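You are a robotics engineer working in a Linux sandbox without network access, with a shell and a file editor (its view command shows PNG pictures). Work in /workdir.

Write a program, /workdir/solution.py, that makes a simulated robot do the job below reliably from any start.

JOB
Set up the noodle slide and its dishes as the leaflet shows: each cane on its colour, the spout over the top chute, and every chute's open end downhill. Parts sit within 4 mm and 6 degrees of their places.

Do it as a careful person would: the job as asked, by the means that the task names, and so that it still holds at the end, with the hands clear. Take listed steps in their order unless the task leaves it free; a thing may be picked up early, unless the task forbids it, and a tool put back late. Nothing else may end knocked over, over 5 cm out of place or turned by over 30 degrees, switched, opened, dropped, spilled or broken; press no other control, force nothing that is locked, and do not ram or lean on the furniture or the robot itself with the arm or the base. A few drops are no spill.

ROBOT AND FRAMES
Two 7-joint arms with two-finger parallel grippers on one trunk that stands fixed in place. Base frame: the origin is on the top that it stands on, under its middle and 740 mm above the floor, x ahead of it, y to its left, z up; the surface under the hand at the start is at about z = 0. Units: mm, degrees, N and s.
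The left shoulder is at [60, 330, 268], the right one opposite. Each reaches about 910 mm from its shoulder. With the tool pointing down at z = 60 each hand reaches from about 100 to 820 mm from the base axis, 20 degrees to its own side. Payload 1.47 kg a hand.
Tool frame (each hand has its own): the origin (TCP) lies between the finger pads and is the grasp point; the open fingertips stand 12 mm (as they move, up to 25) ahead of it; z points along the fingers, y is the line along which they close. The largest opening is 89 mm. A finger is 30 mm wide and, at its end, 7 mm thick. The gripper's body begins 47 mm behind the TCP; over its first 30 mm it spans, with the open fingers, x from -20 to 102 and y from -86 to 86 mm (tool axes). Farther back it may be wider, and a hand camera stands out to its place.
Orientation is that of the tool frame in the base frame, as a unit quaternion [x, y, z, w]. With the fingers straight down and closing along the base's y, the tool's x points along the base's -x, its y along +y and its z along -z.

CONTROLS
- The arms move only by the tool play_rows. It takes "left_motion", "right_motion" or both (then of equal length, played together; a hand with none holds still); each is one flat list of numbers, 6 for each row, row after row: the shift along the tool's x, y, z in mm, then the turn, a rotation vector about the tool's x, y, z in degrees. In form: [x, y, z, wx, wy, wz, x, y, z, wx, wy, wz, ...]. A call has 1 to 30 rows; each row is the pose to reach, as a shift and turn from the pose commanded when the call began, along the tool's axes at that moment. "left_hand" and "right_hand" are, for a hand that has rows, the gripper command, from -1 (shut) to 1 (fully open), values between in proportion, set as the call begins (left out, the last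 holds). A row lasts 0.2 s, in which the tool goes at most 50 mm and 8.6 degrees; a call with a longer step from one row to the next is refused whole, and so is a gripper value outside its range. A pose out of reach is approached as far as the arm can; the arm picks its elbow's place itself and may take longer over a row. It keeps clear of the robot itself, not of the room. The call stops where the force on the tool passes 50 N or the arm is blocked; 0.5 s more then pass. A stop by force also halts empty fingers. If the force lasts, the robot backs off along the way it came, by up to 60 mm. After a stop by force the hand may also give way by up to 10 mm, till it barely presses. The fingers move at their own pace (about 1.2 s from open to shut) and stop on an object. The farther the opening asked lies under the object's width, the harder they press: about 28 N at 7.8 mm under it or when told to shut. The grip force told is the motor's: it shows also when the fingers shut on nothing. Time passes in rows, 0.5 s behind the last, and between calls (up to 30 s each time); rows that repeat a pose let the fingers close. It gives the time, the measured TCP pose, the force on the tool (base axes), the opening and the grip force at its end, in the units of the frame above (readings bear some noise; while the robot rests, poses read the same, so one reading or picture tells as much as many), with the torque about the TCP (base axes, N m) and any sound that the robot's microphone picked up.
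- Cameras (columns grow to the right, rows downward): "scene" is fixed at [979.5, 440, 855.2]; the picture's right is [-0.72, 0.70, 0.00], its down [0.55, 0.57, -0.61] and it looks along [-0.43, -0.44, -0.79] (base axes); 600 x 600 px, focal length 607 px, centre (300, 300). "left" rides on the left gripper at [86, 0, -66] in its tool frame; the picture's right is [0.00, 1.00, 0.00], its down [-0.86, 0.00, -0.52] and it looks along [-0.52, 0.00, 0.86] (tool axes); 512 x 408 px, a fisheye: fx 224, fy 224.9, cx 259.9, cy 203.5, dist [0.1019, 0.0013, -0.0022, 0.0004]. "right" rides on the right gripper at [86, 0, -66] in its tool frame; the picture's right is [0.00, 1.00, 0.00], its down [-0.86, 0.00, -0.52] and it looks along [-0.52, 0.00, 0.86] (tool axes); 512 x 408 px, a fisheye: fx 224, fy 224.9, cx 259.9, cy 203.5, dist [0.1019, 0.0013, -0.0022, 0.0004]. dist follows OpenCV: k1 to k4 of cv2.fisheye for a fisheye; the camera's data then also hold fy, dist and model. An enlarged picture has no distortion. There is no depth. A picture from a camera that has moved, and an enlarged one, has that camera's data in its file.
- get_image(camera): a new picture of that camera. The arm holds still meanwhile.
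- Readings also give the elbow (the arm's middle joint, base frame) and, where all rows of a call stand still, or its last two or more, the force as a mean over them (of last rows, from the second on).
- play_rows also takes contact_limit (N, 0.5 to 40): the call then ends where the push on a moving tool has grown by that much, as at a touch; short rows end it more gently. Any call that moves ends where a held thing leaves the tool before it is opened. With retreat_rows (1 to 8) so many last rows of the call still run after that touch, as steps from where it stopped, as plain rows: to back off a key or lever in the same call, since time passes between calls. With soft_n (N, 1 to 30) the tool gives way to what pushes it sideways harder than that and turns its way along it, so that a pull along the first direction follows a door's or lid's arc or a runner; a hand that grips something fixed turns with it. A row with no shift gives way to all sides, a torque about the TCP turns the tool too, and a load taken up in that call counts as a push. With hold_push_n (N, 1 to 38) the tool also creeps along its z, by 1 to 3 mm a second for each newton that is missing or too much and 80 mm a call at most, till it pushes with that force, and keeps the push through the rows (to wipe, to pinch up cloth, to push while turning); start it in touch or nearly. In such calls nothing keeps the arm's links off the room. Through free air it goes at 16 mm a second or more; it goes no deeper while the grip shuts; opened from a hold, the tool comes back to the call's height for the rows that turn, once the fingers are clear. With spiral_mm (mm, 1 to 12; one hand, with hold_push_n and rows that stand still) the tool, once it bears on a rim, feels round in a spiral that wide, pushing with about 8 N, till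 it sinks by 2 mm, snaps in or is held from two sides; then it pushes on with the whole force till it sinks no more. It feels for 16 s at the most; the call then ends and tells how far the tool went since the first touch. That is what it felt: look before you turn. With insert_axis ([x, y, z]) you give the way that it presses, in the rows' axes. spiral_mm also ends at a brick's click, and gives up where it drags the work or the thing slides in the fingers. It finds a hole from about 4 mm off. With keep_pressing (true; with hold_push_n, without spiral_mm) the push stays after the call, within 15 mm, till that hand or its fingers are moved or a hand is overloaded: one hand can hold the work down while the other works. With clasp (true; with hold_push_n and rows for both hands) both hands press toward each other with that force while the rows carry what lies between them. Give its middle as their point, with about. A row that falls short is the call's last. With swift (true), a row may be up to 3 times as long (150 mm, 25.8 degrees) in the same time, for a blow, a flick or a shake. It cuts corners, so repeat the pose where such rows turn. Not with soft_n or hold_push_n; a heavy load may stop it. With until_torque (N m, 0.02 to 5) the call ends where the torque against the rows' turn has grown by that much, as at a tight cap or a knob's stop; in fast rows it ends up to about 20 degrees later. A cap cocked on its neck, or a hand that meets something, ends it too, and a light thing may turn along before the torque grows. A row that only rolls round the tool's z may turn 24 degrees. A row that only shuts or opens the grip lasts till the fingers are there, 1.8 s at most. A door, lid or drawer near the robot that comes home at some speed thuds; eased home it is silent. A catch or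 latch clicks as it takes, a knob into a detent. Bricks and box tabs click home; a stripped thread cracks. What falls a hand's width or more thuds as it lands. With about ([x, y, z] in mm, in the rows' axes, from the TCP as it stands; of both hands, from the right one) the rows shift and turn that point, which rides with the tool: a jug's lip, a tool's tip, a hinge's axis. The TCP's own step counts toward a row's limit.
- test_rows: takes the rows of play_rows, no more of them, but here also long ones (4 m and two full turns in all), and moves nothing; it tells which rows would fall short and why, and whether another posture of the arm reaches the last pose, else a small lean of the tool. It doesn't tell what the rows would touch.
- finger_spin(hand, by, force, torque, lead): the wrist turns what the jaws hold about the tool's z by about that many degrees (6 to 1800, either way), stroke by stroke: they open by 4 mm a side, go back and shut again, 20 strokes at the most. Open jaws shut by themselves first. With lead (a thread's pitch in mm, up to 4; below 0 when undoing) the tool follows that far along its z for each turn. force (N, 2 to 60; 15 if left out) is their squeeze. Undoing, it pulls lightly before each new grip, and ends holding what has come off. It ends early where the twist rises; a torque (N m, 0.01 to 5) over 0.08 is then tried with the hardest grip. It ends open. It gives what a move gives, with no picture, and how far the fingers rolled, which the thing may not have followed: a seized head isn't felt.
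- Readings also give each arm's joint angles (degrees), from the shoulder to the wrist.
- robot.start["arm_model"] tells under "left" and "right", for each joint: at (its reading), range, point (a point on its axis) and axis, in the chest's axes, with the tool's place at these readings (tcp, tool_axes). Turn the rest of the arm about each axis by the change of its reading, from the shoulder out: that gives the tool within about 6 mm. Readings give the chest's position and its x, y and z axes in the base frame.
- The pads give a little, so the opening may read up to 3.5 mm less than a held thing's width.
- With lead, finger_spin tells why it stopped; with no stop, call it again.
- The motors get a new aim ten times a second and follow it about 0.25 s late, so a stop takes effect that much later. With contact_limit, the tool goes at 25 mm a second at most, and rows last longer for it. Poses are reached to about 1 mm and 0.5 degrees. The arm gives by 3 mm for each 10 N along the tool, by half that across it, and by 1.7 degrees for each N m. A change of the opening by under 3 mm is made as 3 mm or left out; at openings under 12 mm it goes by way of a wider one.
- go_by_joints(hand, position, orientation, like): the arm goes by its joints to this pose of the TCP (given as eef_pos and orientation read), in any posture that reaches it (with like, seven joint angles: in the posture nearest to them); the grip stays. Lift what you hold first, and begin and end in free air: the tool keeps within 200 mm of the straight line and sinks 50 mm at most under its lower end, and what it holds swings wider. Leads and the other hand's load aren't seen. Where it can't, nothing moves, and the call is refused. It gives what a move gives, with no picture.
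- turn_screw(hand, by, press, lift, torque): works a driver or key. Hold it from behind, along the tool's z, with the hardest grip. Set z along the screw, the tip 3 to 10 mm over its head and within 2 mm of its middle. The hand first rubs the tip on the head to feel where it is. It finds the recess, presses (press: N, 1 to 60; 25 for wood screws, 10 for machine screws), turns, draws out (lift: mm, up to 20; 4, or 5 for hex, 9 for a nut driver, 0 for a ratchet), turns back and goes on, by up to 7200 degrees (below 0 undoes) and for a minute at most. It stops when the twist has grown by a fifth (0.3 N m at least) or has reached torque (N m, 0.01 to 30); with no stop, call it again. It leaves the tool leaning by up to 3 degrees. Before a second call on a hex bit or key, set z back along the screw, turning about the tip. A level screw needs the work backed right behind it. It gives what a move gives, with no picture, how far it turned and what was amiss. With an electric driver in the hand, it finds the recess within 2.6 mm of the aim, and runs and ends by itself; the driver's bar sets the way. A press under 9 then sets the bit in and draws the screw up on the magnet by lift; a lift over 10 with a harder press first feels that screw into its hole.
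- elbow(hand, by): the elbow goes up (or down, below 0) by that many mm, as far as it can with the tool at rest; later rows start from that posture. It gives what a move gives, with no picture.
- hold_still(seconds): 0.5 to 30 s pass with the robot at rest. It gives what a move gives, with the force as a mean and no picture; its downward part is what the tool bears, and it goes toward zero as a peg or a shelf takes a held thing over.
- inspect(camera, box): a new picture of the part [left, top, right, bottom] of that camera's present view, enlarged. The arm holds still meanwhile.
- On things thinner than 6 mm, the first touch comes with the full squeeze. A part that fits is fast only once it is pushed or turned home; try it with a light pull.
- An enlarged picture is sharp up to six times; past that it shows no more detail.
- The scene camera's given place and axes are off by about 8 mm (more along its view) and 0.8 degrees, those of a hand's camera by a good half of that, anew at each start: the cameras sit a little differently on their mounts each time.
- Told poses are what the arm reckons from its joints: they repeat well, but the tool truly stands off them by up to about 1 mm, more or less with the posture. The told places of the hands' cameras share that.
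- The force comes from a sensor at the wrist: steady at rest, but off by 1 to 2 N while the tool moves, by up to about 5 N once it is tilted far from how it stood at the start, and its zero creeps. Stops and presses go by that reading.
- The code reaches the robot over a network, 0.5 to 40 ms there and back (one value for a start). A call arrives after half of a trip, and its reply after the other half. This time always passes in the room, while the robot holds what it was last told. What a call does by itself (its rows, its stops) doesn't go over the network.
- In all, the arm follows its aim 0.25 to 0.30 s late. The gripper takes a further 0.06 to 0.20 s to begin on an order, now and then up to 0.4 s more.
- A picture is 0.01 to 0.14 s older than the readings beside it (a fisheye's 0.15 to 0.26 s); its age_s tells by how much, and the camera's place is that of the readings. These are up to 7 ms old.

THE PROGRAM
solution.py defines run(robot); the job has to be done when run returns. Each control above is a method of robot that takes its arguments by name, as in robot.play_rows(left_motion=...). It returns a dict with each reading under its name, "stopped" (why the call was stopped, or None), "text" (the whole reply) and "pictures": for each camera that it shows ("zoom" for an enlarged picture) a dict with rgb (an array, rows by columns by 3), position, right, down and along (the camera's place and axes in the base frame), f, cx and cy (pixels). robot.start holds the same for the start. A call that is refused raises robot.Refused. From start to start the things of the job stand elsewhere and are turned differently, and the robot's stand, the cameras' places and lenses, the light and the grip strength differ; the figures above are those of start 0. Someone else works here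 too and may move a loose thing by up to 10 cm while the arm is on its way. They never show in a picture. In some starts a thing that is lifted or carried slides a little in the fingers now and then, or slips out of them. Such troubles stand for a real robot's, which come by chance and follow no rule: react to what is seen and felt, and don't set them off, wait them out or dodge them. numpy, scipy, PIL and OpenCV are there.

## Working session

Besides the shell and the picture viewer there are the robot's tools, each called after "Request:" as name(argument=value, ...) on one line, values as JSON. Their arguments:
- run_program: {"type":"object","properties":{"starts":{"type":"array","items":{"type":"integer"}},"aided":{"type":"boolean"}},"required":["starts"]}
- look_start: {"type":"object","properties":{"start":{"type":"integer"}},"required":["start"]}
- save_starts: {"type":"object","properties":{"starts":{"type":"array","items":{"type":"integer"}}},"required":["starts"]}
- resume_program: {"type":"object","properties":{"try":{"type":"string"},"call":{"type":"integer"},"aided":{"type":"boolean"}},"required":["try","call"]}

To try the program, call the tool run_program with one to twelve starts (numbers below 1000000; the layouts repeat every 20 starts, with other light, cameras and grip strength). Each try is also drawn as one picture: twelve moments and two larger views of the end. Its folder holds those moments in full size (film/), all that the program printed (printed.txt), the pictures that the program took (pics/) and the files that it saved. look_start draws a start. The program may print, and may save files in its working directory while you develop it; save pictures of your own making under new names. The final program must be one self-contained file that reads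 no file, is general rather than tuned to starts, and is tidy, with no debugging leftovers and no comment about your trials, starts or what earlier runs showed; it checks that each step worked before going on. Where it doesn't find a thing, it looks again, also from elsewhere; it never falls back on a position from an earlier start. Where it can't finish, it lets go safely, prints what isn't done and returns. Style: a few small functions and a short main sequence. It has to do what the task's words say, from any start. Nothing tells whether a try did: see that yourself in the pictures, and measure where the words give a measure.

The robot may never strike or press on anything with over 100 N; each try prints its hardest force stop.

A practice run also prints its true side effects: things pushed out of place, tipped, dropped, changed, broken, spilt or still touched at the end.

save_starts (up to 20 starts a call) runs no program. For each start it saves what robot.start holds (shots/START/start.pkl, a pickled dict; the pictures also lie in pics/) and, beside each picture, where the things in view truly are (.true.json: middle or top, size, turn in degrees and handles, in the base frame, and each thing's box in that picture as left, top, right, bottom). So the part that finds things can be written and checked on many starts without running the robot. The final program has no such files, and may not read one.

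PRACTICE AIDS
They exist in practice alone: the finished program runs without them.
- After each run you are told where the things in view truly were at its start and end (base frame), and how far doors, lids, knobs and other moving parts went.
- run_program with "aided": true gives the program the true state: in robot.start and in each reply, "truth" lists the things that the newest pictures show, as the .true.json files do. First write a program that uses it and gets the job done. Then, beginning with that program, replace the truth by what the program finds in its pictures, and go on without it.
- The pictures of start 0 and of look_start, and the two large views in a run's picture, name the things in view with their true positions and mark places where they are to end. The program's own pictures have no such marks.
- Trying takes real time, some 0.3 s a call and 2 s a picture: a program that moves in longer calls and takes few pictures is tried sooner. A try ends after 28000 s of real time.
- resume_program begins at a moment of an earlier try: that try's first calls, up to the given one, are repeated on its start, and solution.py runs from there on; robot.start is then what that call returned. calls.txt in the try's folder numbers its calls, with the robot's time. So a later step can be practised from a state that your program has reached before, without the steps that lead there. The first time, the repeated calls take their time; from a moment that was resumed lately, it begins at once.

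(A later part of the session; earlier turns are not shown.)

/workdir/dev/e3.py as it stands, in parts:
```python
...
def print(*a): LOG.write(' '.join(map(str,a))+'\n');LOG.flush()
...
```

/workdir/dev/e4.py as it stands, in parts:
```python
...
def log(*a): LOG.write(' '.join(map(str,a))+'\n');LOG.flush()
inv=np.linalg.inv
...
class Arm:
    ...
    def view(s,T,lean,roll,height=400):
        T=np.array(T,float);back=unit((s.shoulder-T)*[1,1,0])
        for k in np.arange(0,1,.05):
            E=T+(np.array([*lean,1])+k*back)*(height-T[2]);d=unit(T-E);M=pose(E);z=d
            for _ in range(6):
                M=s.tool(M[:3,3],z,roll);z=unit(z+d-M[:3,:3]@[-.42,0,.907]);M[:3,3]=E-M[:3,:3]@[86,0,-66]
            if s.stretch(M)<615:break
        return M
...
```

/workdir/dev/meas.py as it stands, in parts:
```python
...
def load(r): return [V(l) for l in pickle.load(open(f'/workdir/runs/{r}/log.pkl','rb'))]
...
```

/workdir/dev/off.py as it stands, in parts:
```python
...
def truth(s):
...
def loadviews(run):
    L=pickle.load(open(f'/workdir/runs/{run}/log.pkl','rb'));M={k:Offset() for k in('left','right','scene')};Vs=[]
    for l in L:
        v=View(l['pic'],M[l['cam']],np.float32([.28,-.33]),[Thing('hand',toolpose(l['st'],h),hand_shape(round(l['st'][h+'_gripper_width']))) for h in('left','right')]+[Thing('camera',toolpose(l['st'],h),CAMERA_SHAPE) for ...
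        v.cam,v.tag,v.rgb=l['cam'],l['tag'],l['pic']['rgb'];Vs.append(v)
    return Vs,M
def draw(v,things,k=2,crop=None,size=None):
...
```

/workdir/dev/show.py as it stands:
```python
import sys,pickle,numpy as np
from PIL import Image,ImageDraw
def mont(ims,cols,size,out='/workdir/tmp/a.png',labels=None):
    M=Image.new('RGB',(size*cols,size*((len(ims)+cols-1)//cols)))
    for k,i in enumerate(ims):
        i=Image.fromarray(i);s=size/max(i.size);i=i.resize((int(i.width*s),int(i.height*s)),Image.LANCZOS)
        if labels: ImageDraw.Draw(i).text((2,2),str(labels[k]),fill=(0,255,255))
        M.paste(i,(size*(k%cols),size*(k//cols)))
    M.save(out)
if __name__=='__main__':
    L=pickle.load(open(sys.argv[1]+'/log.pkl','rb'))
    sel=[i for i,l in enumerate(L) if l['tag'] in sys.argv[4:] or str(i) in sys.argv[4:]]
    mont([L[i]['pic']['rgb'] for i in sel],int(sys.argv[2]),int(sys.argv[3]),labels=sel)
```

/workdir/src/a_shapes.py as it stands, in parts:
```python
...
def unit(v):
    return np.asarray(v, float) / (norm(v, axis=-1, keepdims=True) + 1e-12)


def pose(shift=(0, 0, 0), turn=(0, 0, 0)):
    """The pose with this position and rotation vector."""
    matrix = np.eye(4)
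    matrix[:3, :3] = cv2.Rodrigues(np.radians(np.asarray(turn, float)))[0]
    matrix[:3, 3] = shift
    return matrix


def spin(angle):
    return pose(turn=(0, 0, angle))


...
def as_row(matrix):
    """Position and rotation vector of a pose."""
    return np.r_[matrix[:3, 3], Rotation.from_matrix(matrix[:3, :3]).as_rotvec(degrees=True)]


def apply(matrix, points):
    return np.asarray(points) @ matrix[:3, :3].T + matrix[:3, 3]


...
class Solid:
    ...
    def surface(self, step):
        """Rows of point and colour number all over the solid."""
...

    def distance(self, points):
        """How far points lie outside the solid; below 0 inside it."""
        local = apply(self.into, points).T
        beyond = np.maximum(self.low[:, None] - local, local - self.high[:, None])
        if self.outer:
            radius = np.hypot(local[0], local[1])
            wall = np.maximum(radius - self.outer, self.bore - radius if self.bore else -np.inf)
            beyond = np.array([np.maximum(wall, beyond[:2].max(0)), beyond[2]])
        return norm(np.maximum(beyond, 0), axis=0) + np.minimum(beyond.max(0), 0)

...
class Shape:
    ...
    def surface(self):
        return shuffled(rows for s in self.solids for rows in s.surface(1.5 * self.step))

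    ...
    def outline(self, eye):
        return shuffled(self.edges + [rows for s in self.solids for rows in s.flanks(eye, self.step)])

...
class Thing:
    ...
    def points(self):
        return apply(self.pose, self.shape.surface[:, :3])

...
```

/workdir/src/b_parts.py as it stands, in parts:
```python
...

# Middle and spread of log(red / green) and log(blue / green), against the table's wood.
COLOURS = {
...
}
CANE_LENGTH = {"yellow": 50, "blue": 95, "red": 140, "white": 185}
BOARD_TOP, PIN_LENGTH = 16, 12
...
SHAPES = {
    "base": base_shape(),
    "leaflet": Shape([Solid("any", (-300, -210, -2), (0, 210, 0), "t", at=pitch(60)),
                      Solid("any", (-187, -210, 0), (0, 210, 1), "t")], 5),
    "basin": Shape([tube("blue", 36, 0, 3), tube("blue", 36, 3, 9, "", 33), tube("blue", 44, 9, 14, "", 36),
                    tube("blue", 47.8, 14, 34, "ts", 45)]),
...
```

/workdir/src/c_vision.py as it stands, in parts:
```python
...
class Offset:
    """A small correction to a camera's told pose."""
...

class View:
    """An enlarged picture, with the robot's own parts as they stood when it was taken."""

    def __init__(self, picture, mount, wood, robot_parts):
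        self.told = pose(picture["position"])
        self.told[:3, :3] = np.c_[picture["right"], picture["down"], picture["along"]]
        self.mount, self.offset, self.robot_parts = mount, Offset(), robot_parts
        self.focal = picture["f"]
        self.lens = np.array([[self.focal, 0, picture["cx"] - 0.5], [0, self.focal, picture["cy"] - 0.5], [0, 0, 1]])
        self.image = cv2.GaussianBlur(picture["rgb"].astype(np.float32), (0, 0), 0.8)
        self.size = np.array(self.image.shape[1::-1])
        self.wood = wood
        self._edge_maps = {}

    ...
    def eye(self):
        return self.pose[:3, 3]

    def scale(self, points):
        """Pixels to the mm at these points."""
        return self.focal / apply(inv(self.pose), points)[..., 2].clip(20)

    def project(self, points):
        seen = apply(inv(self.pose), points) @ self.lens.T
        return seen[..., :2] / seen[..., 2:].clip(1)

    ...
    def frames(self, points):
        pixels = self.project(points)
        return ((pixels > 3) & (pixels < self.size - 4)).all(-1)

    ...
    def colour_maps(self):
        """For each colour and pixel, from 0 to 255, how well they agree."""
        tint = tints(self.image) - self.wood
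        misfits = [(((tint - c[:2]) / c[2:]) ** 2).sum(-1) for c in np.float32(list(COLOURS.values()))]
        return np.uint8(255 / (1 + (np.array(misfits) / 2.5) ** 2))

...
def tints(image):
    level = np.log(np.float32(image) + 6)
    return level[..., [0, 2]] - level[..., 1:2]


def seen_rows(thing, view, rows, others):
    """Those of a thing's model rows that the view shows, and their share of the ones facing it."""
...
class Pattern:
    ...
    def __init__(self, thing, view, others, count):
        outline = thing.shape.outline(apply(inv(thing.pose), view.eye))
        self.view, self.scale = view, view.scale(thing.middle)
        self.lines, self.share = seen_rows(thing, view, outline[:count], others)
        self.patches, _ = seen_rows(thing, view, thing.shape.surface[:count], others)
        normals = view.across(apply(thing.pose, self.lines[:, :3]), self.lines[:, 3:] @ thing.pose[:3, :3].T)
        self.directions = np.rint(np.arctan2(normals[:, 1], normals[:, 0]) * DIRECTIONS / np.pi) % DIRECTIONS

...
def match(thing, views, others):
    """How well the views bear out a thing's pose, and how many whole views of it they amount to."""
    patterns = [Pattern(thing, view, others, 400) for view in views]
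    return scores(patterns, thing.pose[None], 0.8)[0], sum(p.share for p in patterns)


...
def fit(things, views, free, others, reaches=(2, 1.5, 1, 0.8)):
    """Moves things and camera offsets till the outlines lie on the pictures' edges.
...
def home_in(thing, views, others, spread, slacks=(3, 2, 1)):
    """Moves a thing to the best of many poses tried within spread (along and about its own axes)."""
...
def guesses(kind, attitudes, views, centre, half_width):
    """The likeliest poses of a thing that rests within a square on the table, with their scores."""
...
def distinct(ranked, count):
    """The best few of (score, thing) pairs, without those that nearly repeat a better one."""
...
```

View /workdir/tmp/a.png

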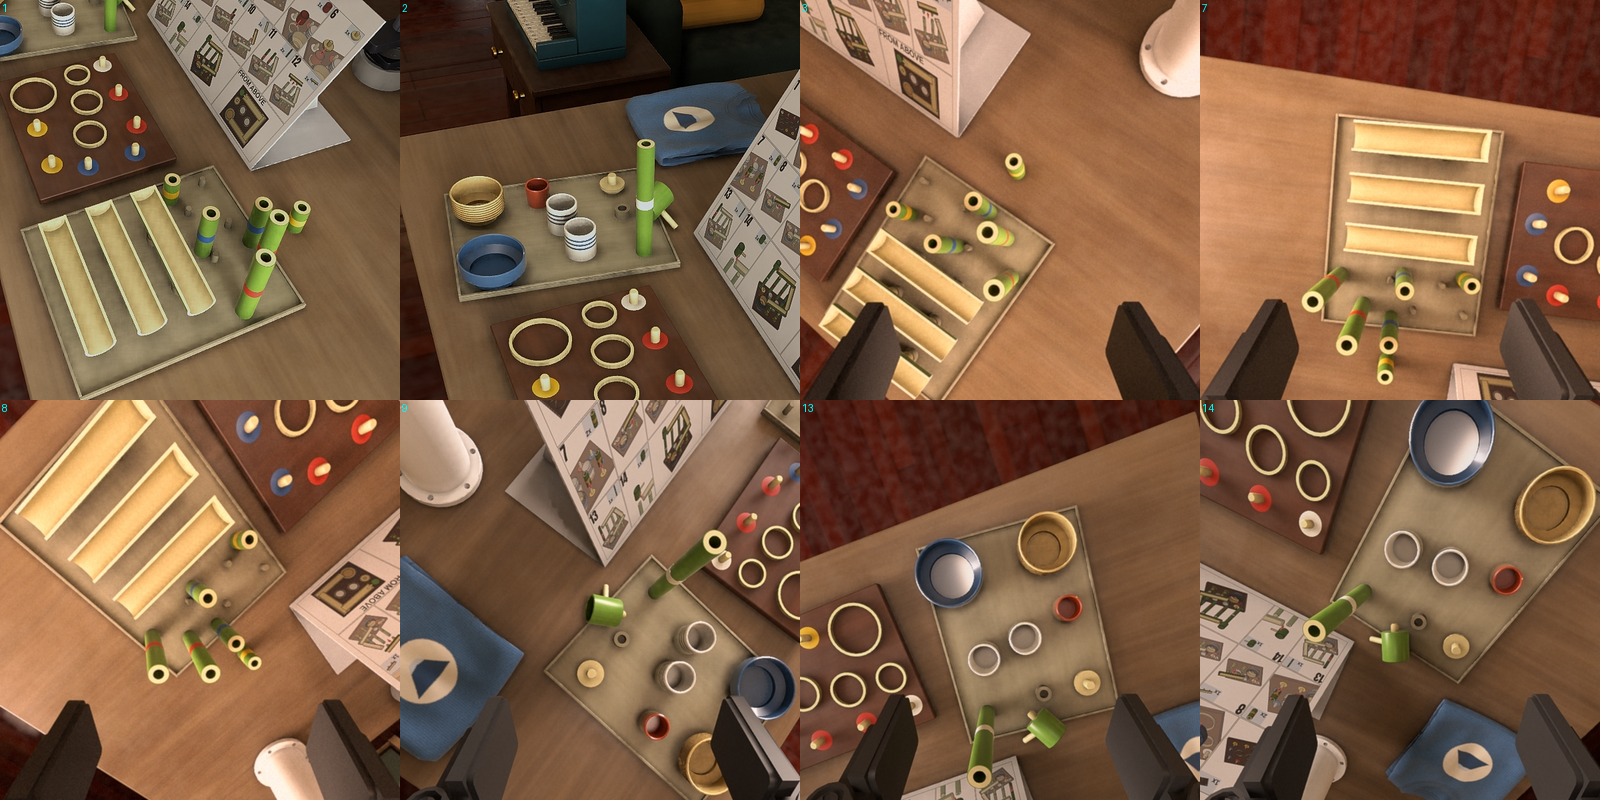

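```bash
cd /workdir && cat > tmp/t.py <<'E'
from off import *
names=list(COLOURS)
allr={}
for s in[1,9,10,13]:
    Vs,M=loadviews(f'007_start{s}');m,b=pickle.load(open(f'tmp/cal_{s}.pkl','rb'))
    for k in M:M[k].pose=m[k]
    T=truth(s);T[0].pose=b
    for t in T[1:]:
        V=[v for v in Vs if v.frames(t.middle)]
        fit([t],V,{t:(3,3,3,1,1,3)},T)
    for cam in M:
        acc={}
        for v in Vs:
            if v.cam!=cam:continue
            ti=tints(v.image)
            for t in T:
                rows,_=seen_rows(t,v,t.shape.surface[:1500],T)
                if len(rows)<5:continue
                u=np.int32(v.project(apply(t.pose,rows[:,:3]))+.5)
                for c in set(rows[:,3]): acc.setdefault((names[int(c)],t.kind.split()[-1]),[]).append(ti[u[rows[:,3]==c,1],u[rows[:,3]==c,0]])
        acc={k:np.vstack(a) for k,a in acc.items()}
        ref=np.median(acc['brown','base'],0);ref2=np.median(acc['cream','base'],0)
        pic=pickle.load(open(f'shots/{s}/start.pkl','rb'))['pictures'][cam]['rgb']
        print(s,cam,ref,ref2,np.median(tints(pic).reshape(-1,2),0))
        for k,a in acc.items(): allr.setdefault(k,[]).append((np.median(a,0),np.median(a,0)-ref,np.median(a,0)-ref2,(np.percentile(a,84,0)-np.percentile(a,16,0))/2))
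for k in sorted(allr):
    a=np.array(allr[k]);print(k,len(a),'raw',a[:,0].mean(0),a[:,0].std(0),'brown',a[:,1].std(0),'cream',a[:,2].mean(0),a[:,2].std(0),'spread',a[:,3].mean(0))
E
./py tmp/t.py
```

```text
1 left [ 0.4 -0.3] [ 0.21 -0.39] [ 0.26 -0.3 ]
1 right [ 0.39 -0.28] [ 0.18 -0.36] [ 0.22 -0.3 ]
1 scene [ 0.47 -0.33] [ 0.21 -0.42] [ 0.31 -0.31]
9 left [ 0.5  -0.36] [ 0.23 -0.4 ] [ 0.33 -0.36]
9 right [ 0.41 -0.28] [ 0.18 -0.35] [ 0.22 -0.28]
9 scene [ 0.41 -0.37] [ 0.11 -0.36] [ 0.24 -0.32]
10 left [ 0.36 -0.3 ] [ 0.07 -0.28] [ 0.2  -0.32]
10 right [ 0.4  -0.31] [ 0.11 -0.3 ] [ 0.22 -0.33]
10 scene [ 0.48 -0.42] [ 0.13 -0.35] [ 0.28 -0.36]
13 left [ 0.38 -0.27] [ 0.15 -0.33] [ 0.25 -0.29]
13 right [ 0.43 -0.28] [ 0.16 -0.34] [ 0.26 -0.3 ]
13 scene [ 0.51 -0.36] [ 0.16 -0.39] [ 0.33 -0.31]
('blue', 'base') 12 raw [0.03 0.11] [0.06 0.05] brown [0.06 0.06] cream [-0.13  0.47] [0.04 0.06] spread [0.17 0.14]
('blue', 'basin') 12 raw [-0.08  0.11] [0.07 0.04] brown [0.09 0.07] cream [-0.24  0.47] [0.07 0.06] spread [0.12 0.11]
('blue', 'cane') 10 raw [-0.07 -0.07] [0.11 0.12] brown [0.12 0.14] cream [-0.23  0.29] [0.09 0.12] spread [0.15 0.25]
('brown', 'base') 12 raw [ 0.43 -0.32] [0.05 0.04] brown [0. 0.] cream [0.27 0.03] [0.05 0.05] spread [0.08 0.06]
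('cream', 'base') 12 raw [ 0.16 -0.35] [0.05 0.04] brown [0.05 0.05] cream [0. 0.] [0. 0.] spread [0.09 0.07]
('cream', 'cane') 10 raw [ 0.09 -0.35] [0.06 0.05] brown [0.07 0.06] cream [-0.07  0.  ] [0.02 0.03] spread [0.03 0.06]
('cream', 'chute') 12 raw [ 0.16 -0.4 ] [0.05 0.05] brown [0.05 0.06] cream [ 0.   -0.04] [0.03 0.04] spread [0.06 0.12]
('cream', 'lid') 9 raw [ 0.16 -0.45] [0.09 0.1 ] brown [0.11 0.07] cream [ 0.  -0.1] [0.08 0.1 ] spread [0.05 0.08]
('green', 'cane') 12 raw [ 0.06 -0.67] [0.07 0.08] brown [0.08 0.06] cream [-0.1  -0.31] [0.05 0.08] spread [0.12 0.29]
('green', 'chute') 12 raw [ 0.13 -0.39] [0.06 0.11] brown [0.07 0.08] cream [-0.03 -0.03] [0.04 0.1 ] spread [0.05 0.12]
('red', 'base') 12 raw [ 0.88 -0.31] [0.17 0.06] brown [0.14 0.03] cream [0.72 0.05] [0.16 0.05] spread [0.22 0.06]
('red', 'cane') 8 raw [ 0.51 -0.57] [0.18 0.05] brown [0.15 0.05] cream [ 0.35 -0.2 ] [0.18 0.05] spread [0.35 0.15]
('red', 'pot') 11 raw [ 0.54 -0.39] [0.09 0.03] brown [0.07 0.03] cream [ 0.38 -0.04] [0.1  0.05] spread [0.31 0.12]
('white', 'base') 12 raw [ 0.09 -0.15] [0.05 0.04] brown [0.05 0.06] cream [-0.06  0.21] [0.01 0.01] spread [0.06 0.04]
('white', 'cup') 12 raw [ 0.15 -0.2 ] [0.04 0.03] brown [0.05 0.06] cream [-0.01  0.15] [0.03 0.04] spread [0.05 0.08]
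('wicker', 'basket') 8 raw [ 0.29 -0.55] [0.03 0.02] brown [0.05 0.06] cream [ 0.13 -0.19] [0.02 0.03] spread [0.06 0.11]
('yellow', 'base') 12 raw [ 0.29 -0.85] [0.04 0.09] brown [0.04 0.09] cream [ 0.13 -0.5 ] [0.01 0.08] spread [0.05 0.26]
('yellow', 'cane') 11 raw [ 0.28 -1.08] [0.07 0.23] brown [0.06 0.23] cream [ 0.12 -0.73] [0.06 0.23] spread [0.08 0.41]
```

```bash
cd /workdir && cat > tmp/t2.py <<'E'
from off import *
s=9
Vs,M=loadviews(f'007_start{s}');m,b=pickle.load(open(f'tmp/cal_{s}.pkl','rb'))
for k in M:M[k].pose=m[k]
T=truth(s);T[0].pose=b
for t in T[1:]:
    V=[v for v in Vs if v.frames(t.middle)];p=t.pose.copy();m0=match(t,V,T)
    fit([t],V,{t:(3,3,3,1,1,3)},T);print(t.kind,p[:3,3],as_row(t.pose)-as_row(p),np.array([m0,match(t,V,T)]).ravel())
mont([draw(Vs[i],T) for i in (1,2,7,13)],2,800)
E
./py tmp/t2.py
```

```text
basin [ 656. -300.    6.] [ 0.03  0.33 -0.97  0.48  0.32 -0.  ] [0.76 5.59 0.76 5.6 ]
basket [ 646. -443.    6.] [ 0.47 -0.15 -0.56  0.23 -0.04  0.  ] [0.81 4.61 0.82 4.61]
cup [ 524. -306.    6.] [ 0.45  1.2   0.85 -0.27 -0.32  0.  ] [0.8 7.  0.8 7. ]
cup [ 533. -371.    6.] [-0.25  1.16  0.81  0.4   1.03 -0.  ] [0.85 5.18 0.85 5.17]
pot [ 552. -446.    6.] [ 0.43  0.84  0.   -0.84  0.1   0.  ] [0.59 4.82 0.58 4.83]
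lid [ 431. -442.    6.] [ 0.54  1.05 -0.01 -0.36  0.04 -0.  ] [0.84 5.   0.87 5.  ]
yellow cane [331. 236.   0.] [-0.19  0.6  -0.39  0.78  0.53  0.  ] [0.6  3.82 0.59 3.83]
yellow cane [488. 136.   6.] [0.05 1.02 0.52 0.29 1.51 0.01] [0.6  6.35 0.61 6.33]
chute [670. 238.   7.] [ 0.78  1.    0.24 -0.68 -1.02 -0.13] [0.71 3.48 0.74 3.48]
blue cane [407. 240.   6.] [-0.78  0.02 -0.36  0.21 -0.05  0.  ] [0.52 3.77 0.52 3.76]
blue cane [479. 230.   6.] [ 0.09  1.01  0.17  0.26 -0.27  0.  ] [0.57 5.   0.58 5.  ]
chute [602. 235.   7.] [-0.24  0.78  0.64  0.44  0.12 -0.17] [0.73 5.09 0.74 5.07]
red cane [423. 287.   6.] [-0.66  0.12 -0.29  0.06 -0.13  0.  ] [0.53 3.74 0.53 3.74]
red cane [466. 329.   6.] [-0.88  0.43 -0.3   0.26 -0.04 -0.  ] [0.51 4.   0.53 4.  ]
chute [534. 232.   7.] [-0.67  0.53  0.91  1.12  0.78 -0.28] [0.75 5.55 0.75 5.53]
```

View /workdir/tmp/a.png

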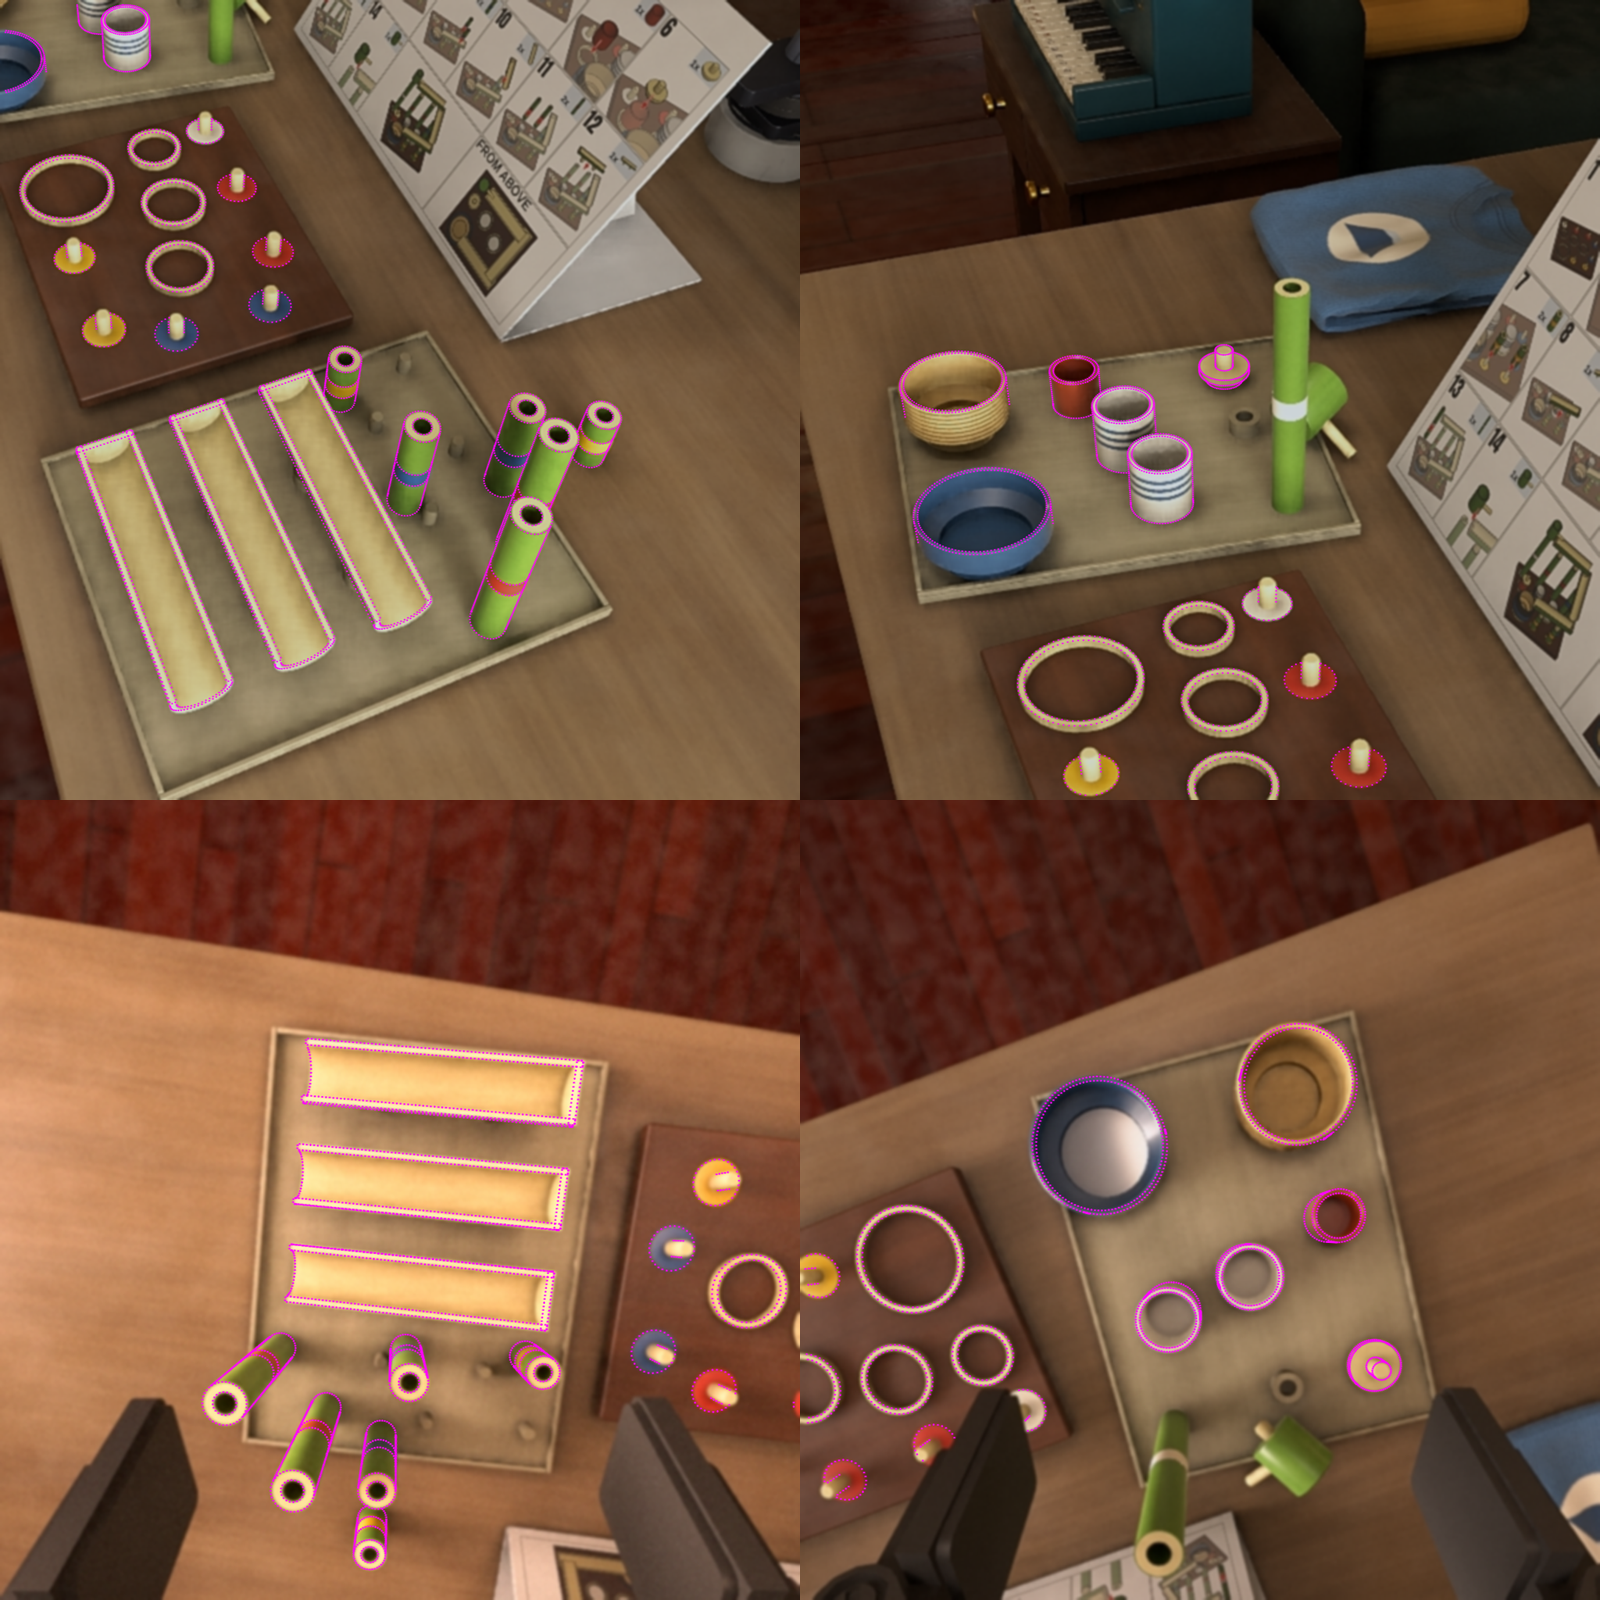

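```bash
cd /workdir && sed -i 's/^                if len(rows)<5:continue/                rows=rows[t.shape.distance(rows[:,:3]+unit(apply(inv(t.pose),v.eye)-rows[:,:3]))>.45]\n                if len(rows)<5:continue/; /print(s,cam,ref/d' tmp/t.py && ./py tmp/t.py
```

```text
('blue', 'base') 12 raw [0.03 0.12] [0.06 0.05] brown [0.06 0.07] cream [-0.11  0.47] [0.04 0.06] spread [0.18 0.14]
('blue', 'basin') 12 raw [-0.08  0.12] [0.07 0.04] brown [0.09 0.07] cream [-0.22  0.46] [0.07 0.06] spread [0.1  0.08]
('blue', 'cane') 10 raw [-0.19  0.09] [0.13 0.22] brown [0.13 0.22] cream [-0.33  0.44] [0.11 0.21] spread [0.09 0.24]
('brown', 'base') 12 raw [ 0.43 -0.32] [0.05 0.05] brown [0. 0.] cream [0.29 0.03] [0.05 0.05] spread [0.07 0.05]
('cream', 'base') 12 raw [ 0.14 -0.34] [0.05 0.04] brown [0.05 0.05] cream [0. 0.] [0. 0.] spread [0.07 0.06]
('cream', 'cane') 10 raw [ 0.09 -0.35] [0.06 0.05] brown [0.07 0.06] cream [-0.05 -0.01] [0.02 0.03] spread [0.03 0.05]
('cream', 'chute') 12 raw [ 0.16 -0.4 ] [0.04 0.04] brown [0.05 0.06] cream [ 0.03 -0.05] [0.03 0.04] spread [0.06 0.11]
('cream', 'lid') 9 raw [ 0.15 -0.45] [0.09 0.11] brown [0.12 0.09] cream [ 0.01 -0.11] [0.09 0.12] spread [0.04 0.07]
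('green', 'cane') 12 raw [-0.04 -0.9 ] [0.1  0.16] brown [0.11 0.16] cream [-0.18 -0.55] [0.08 0.17] spread [0.12 0.31]
('green', 'chute') 11 raw [ 0.19 -0.47] [0.1  0.08] brown [0.09 0.11] cream [ 0.05 -0.12] [0.07 0.1 ] spread [0.04 0.1 ]
('red', 'base') 12 raw [ 0.88 -0.3 ] [0.18 0.06] brown [0.14 0.03] cream [0.74 0.04] [0.16 0.05] spread [0.22 0.06]
('red', 'cane') 7 raw [ 0.86 -0.62] [0.36 0.13] brown [0.32 0.15] cream [ 0.73 -0.28] [0.36 0.13] spread [0.36 0.18]
('red', 'pot') 11 raw [ 0.65 -0.39] [0.1  0.06] brown [0.07 0.04] cream [ 0.52 -0.05] [0.1  0.07] spread [0.21 0.11]
('white', 'base') 12 raw [ 0.09 -0.15] [0.05 0.04] brown [0.05 0.06] cream [-0.05  0.2 ] [0.01 0.01] spread [0.06 0.04]
('white', 'cup') 12 raw [ 0.12 -0.17] [0.04 0.03] brown [0.05 0.05] cream [-0.01  0.18] [0.03 0.04] spread [0.05 0.06]
('wicker', 'basket') 8 raw [ 0.28 -0.54] [0.03 0.01] brown [0.05 0.05] cream [ 0.14 -0.19] [0.03 0.04] spread [0.05 0.08]
('yellow', 'base') 12 raw [ 0.29 -0.85] [0.04 0.1 ] brown [0.04 0.09] cream [ 0.15 -0.5 ] [0.01 0.08] spread [0.05 0.26]
('yellow', 'cane') 11 raw [ 0.31 -1.41] [0.09 0.34] brown [0.08 0.33] cream [ 0.17 -1.06] [0.08 0.34] spread [0.08 0.34]
```

```bash
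cd /workdir && cat > tmp/t2.py <<'E'
from off import *
s=9
Vs,M=loadviews(f'007_start{s}')
for i,pts in [(1,[(255,505),(165,535),(497,610),(508,580),(411,473),(342,392),(60,465),(260,455)]),(2,[(490,350),(490,410),(275,405),(185,570)]),(7,[(270,560),(305,650),(320,628),(660,450)]),(13,[(365,660),(490,660)])]:
    for x,y in pts:
        v=Vs[i];k=v.size[0]/800;p=v.image[int(y*k),int(x*k)];print(i,x,y,p,tints(p))
ims=[]
for i in (1,2,7,13):
    t=tints(Vs[i].image);ims+=[np.uint8(np.clip(128+t[...,[j]*3]*128,0,255)) for j in(0,1)]
mont(ims,4,400)
E
./py tmp/t2.py
```

```text
1 255 505 [172.99 149.43  93.74] [ 0.14 -0.44]
1 165 535 [146.87 125.49  72.72] [ 0.15 -0.51]
1 497 610 [142.06 180.91  68.32] [-0.23 -0.92]
1 508 580 [146.46 181.48  68.53] [-0.21 -0.92]
1 411 473 [121.89 156.21  75.41] [-0.24 -0.69]
1 342 392 [159.96 122.22  18.29] [ 0.26 -1.66]
1 60 465 [116.55 101.81  74.82] [ 0.13 -0.29]
1 260 455 [122.46 107.7   79.43] [ 0.12 -0.29]
2 490 350 [127.09 164.83  59.7 ] [-0.25 -0.96]
2 490 410 [204.79 212.36 215.77] [-0.04  0.02]
2 275 405 [125.62  54.35  31.85] [ 0.78 -0.47]
2 185 570 [ 72.17 102.14 133.56] [-0.32  0.26]
7 270 560 [141.67  78.02  37.01] [ 0.56 -0.67]
7 305 650 [100.46 102.24  34.48] [-0.02 -0.98]
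7 320 628 [145.31  55.34  26.09] [ 0.9  -0.65]
7 660 450 [ 96.89  95.05 113.55] [0.02 0.17]
13 365 660 [96.08 87.03 47.27] [ 0.09 -0.56]
13 490 660 [117.07 138.15  51.35] [-0.16 -0.92]
```

View /workdir/tmp/a.png

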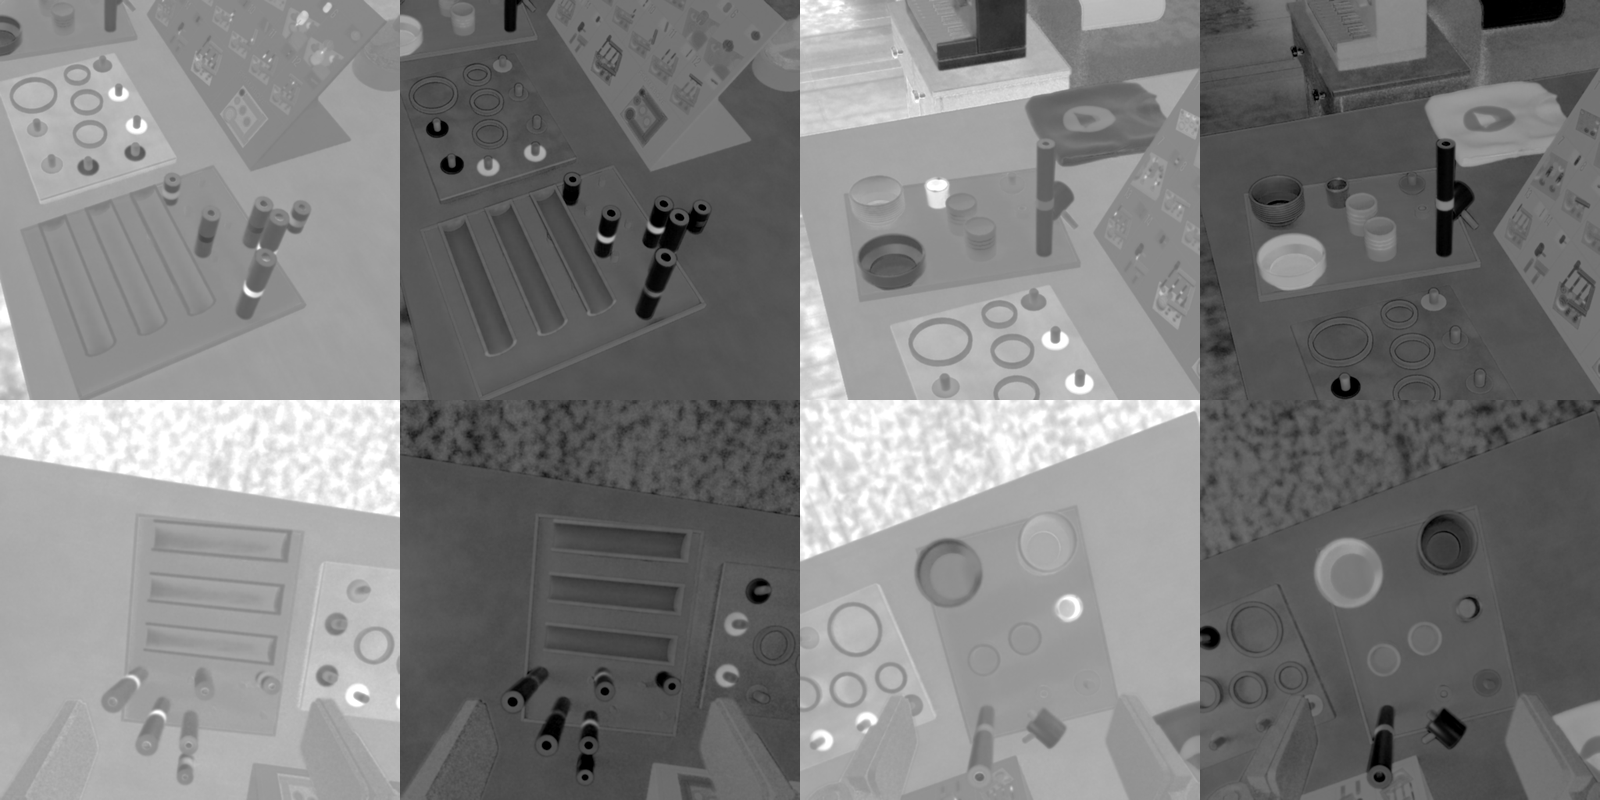

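```bash
cd /workdir && python3 - <<'E'
import re
p='src/b_parts.py';s=open(p).read()
a=s.index('# Middle and spread');b=s.index('CANE_LENGTH =')
s=s[:a]+'''# Middle and spread of log(red / green) and log(blue / green), against the base's cream rings.
COLOURS = {
    "green": (-0.25, -0.55, 0.16, 0.3),
    "blue": (-0.3, 0.5, 0.25, 0.22),
    "red": (0.8, -0.1, 0.35, 0.25),
    "yellow": (0.16, -0.85, 0.14, 0.42),
    "white": (-0.05, 0.22, 0.1, 0.12),
    "cream": (0.0, -0.06, 0.09, 0.15),
    "wicker": (0.12, -0.2, 0.09, 0.14),
    "brown": (0.3, 0.03, 0.13, 0.1),
    "any": (0, 0, 9, 9),
}
'''+s[b:]
open(p,'w').write(s)
p='src/c_vision.py';s=open(p).read()
s=s.replace('''    def __init__(self, picture, mount, wood, robot_parts):
        self.told = pose(picture["position"])
        self.told[:3, :3] = np.c_[picture["right"], picture["down"], picture["along"]]
        self.mount, self.offset, self.robot_parts = mount, Offset(), robot_parts
''','''    def __init__(self, picture, camera, robot_parts):
        self.told, self.camera, self.robot_parts = told_pose(picture), camera, robot_parts
        self.mount, self.offset = camera.mount, Offset()
''').replace("        self.wood = wood\n","").replace("- self.wood","- self.camera.cream")
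s=s.replace('''class View:''','''def told_pose(picture):
    matrix = pose(picture["position"])
    matrix[:3, :3] = np.c_[picture["right"], picture["down"], picture["along"]]
    return matrix


class Camera:
    """A camera's lens, its seat on what carries it, and its tint for cream."""

    def __init__(self, picture, carrier):
        self.picture, self.seat = picture, inv(carrier) @ told_pose(picture)
        self.mount, self.cream = Offset(), np.float32([0.14, -0.34])

    def box(self, carrier, points):
        """The part of the camera's whole picture that holds these points."""
        seen = unit(apply(inv(carrier @ self.seat @ self.mount.pose), points))
        angle = np.arccos(seen[:, 2:]).clip(0, 1.2)
        fisheye = self.picture.get("dist")
        out = angle + fisheye[0] * angle ** 3 if fisheye else np.tan(angle)
        pixels = unit(seen[:, :2]) * out * self.picture["f"] + (self.picture["cx"], self.picture["cy"])
        corners = np.clip([pixels.min(0), pixels.max(0)], 0, self.picture["rgb"].shape[1::-1])
        return [int(value) for value in corners.flat]


class View:''')
s=s.replace('''        outline = thing.shape.outline(apply(inv(thing.pose), view.eye))
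        self.view, self.scale = view, view.scale(thing.middle)
        self.lines, self.share = seen_rows(thing, view, outline[:count], others)
        self.patches, _ = seen_rows(thing, view, thing.shape.surface[:count], others)
''','''        eye = apply(inv(thing.pose), view.eye)
        self.view, self.scale = view, view.scale(thing.middle)
        self.lines, self.share = seen_rows(thing, view, thing.shape.outline(eye)[:count], others)
        self.patches, _ = seen_rows(thing, view, thing.shape.facing(eye, count), others)
''')
open(p,'w').write(s)
p='src/a_shapes.py';s=open(p).read()
s=s.replace('''    def distance(self, points):
        return np.min([s''','''    def facing(self, eye, count):
        """Of count surface rows, the third that faces eye most squarely."""
        rows = self.surface[:count]
        rise = self.distance(rows[:, :3] + unit(eye - rows[:, :3]))
        return rows[np.argsort(-rise)[:count // 3]]

    def distance(self, points):
        return np.min([s''')
open(p,'w').write(s)
p='dev/off.py';s=open(p).read()
s=s.replace("M={k:Offset() for k in('left','right','scene')};","S=pickle.load(open('/workdir/shots/0/start.pkl','rb'));C={k:Camera(p,np.eye(4)) for k,p in S['pictures'].items()};M={k:C[k].mount for k in('left','right','scene')};").replace("M[l['cam']],np.float32([.28,-.33]),","C[l['cam']],")
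open(p,'w').write(s)
E
cat > tmp/t2.py <<'E'
from off import *
S=pickle.load(open('/workdir/shots/0/start.pkl','rb'))
for k,p in S['pictures'].items():print(k,{a:b for a,b in p.items() if a!='rgb'})
print([k for k in S]);m=S['arm_model']['left'];print(m)
print(np.array([[pickle.load(open(f'/workdir/shots/{s}/start.pkl','rb'))[k] for k in('left_eef_pos','right_eef_pos','chest position')] for s in range(20)]).reshape(20,9)[[0,3,7,11,15,19]])
for k,sh in SHAPES.items():print(k,len(sh.surface),len(sh.outline(np.array([300,0,300.]))),end='; ')
for s in[1,9,10,13]:
    Vs,M=loadviews(f'007_start{s}');m,b=pickle.load(open(f'tmp/cal_{s}.pkl','rb'))
    for k in M:M[k].pose=m[k]
    t0=time.time()
    C=distinct(guesses('leaflet',[spin(a) for a in np.arange(-20,21,1.5)],Vs,(270,0),90),3)
    for c in C:
        sc=home_in(c,Vs,[],(4,4,1,.1,.1,1));fit([c],Vs,{c:(5,5,1,.1,1,2)},[]);print(s,sc,as_row(c.pose),match(c,Vs,[]),time.time()-t0)
mont([draw(Vs[i],C[:1]) for i in (0,1,2,3,9,14)],3,520)
E
./py tmp/t2.py
```

```text
scene {'position': array([979.5, 440. , 855.2]), 'right': array([-0.72,  0.7 ,  0.  ]), 'down': array([ 0.55,  0.57, -0.61]), 'along': array([-0.43, -0.44, -0.79]), 'f': 607.1, 'cx': 300.0, 'cy': 300.0, 'age_s': 0.113}
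right {'position': array([ 272. , -155.2,  389.8]), 'right': array([0., 1., 0.]), 'down': array([ 0.86, -0.  ,  0.52]), 'along': array([ 0.52,  0.  , -0.86]), 'f': 224.0, 'cx': 259.9, 'cy': 203.5, 'fy': 224.9, 'dist': array([ 0.1,  0. , -0. ,  0. ]), 'model': 'fisheye', 'age_s': 0.214}
left {'position': array([290.7, 105.2, 410.1]), 'right': array([0., 1., 0.]), 'down': array([ 0.86, -0.  ,  0.52]), 'along': array([ 0.52, -0.  , -0.86]), 'f': 224.0, 'cx': 259.9, 'cy': 203.5, 'fy': 224.9, 'dist': array([ 0.1,  0. , -0. ,  0. ]), 'model': 'fisheye', 'age_s': 0.232}
['stopped', 'text', 't', 'left_eef_pos', 'left_orientation', 'left_force', 'left_wrist_torque', 'left_gripper_width', 'left_gripper_force', 'left_joint angles', 'left_elbow', 'right_eef_pos', 'right_orientation', 'right_force', 'right_wrist_torque', 'right_gripper_width', 'right_gripper_force', 'right_joint angles', 'right_elbow', 'chest position', 'chest axes', 'pictures', 'arm_model']
{'at': [38.53, -17.39, -2.67, 115.66, -0.85, 81.74, -143.96], 'range': [[-175.0, 175.0], [-116.0, 118.0], [-175.0, 175.0], [-3.0, 181.0], [-175.0, 175.0], [-95.0, 178.0], [-175.0, 175.0]], 'point': [[60.0, 330.0, 0.0], [60.0, 330.0, 0.0], [-8.5, 384.5, 279.6], [32.2, 355.3, 295.3], [315.7, 149.9, 322.6], [315.7, 149.9, 322.6], [377.1, 105.2, 225.6]], 'axis': [[0.0, 0.0, -1.0], [0.623, 0.7822, 0.0], [0.2338, -0.1862, -0.9543], [0.5876, 0.8091, -0.0139], [-0.7995, 0.5831, 0.1442], [0.5893, 0.8079, 0.0007], [0.0, -0.0009, 1.0]], 'slides': [False, False, False, False, False, False, False], 'tcp': [377.1, 105.3, 75.8], 'tool_axes': [[-1.0, 0.0012, 0.0], [0.0012, 1.0, 0.0009], [0.0, 0.0009, -1.0]]}
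[[ 377.   105.   343.7  359.3 -154.7  324.3    0.1   -0.1  268.2]
 [ 431.6  167.2  284.8  422.7 -189.6  267.4   -0.    -0.   267.8]
 [ 378.8   99.8  364.8  427.6 -177.1  294.1    0.    -0.   268.1]
 [ 368.5  130.4  318.9  354.8 -166.1  365.2    0.     0.1  267.9]
 [ 437.3  150.5  293.2  408.  -218.1  317.    -0.1   -0.1  268. ]
 [ 386.5   64.1  308.4  361.8 -287.9  330.     0.1   -0.1  268.1]]
base 8112 691; leaflet 7888 532; basin 3283 251; basket 2784 216; cup 2103 257; pot 1302 205; lid 1512 329; chute 3304 554; spout 2139 324; yellow cane 1300 242; blue cane 1940 286; red cane 2500 330; white cane 3140 378; 1 0.8561611572382806 [365.24  -8.94   5.34   0.03  -0.07  -3.5 ] (np.float64(0.8982645152078536), np.float64(4.4356520557084815)) 3.3016748428344727
1 0.7124458988056998 [370.34  67.69   5.78  -0.03   0.21  -3.66] (np.float64(0.7103882940492545), np.float64(4.305551144973556)) 3.636239528656006
1 0.8093105712168516 [365.22  -8.12   5.26  -0.15  -0.15  -3.45] (np.float64(0.8941246527349614), np.float64(4.420645051597378)) 3.8276212215423584
9 0.9212225715631808 [347.12 -84.36   4.97  -0.17  -0.2    0.89] (np.float64(0.9283675734483289), np.float64(4.543663423848155)) 2.259267568588257
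9 0.4899531553960388 [445.47  33.92   5.19   0.05  -0.04   1.88] (np.float64(0.5119635184124107), np.float64(6.878353298000482)) 2.501049518585205
9 0.4844791036867153 [448.03 -45.49   4.88   0.01  -0.15   1.87] (np.float64(0.5004731673280723), np.float64(7.184319703035328)) 2.7121407985687256
10 0.47129097650679846 [414.71  42.65   8.2   -0.09  -0.36   2.44] (np.float64(0.5011109144686294), np.float64(6.253784159041565)) 2.2798993587493896
10 0.4728376223218247 [415.61  20.18   8.08  -0.23  -0.27   2.4 ] (np.float64(0.49335683561349014), np.float64(6.393822678073679)) 2.489675998687744
10 0.9007188819605478 [310.65  52.03   4.12  -0.14  -0.38   2.84] (np.float64(0.9398722444959045), np.float64(3.444236793136498)) 2.6894752979278564
13 0.5935515428681721 [385.54 -31.54   4.64  -0.04   0.02   5.02] (np.float64(0.5812852830318614), np.float64(6.442019360149907)) 2.4322307109832764
13 0.5566608331324584 [387.12 -50.16   4.58  -0.07  -0.23   5.06] (np.float64(0.5861695223705892), np.float64(6.406679514940299)) 2.6381285190582275
13 0.5833026500837719 [388.37 -64.17   4.42  -0.14  -0.49   5.04] (np.float64(0.5918260920568122), np.float64(6.340444260730216)) 2.84574818611145
```

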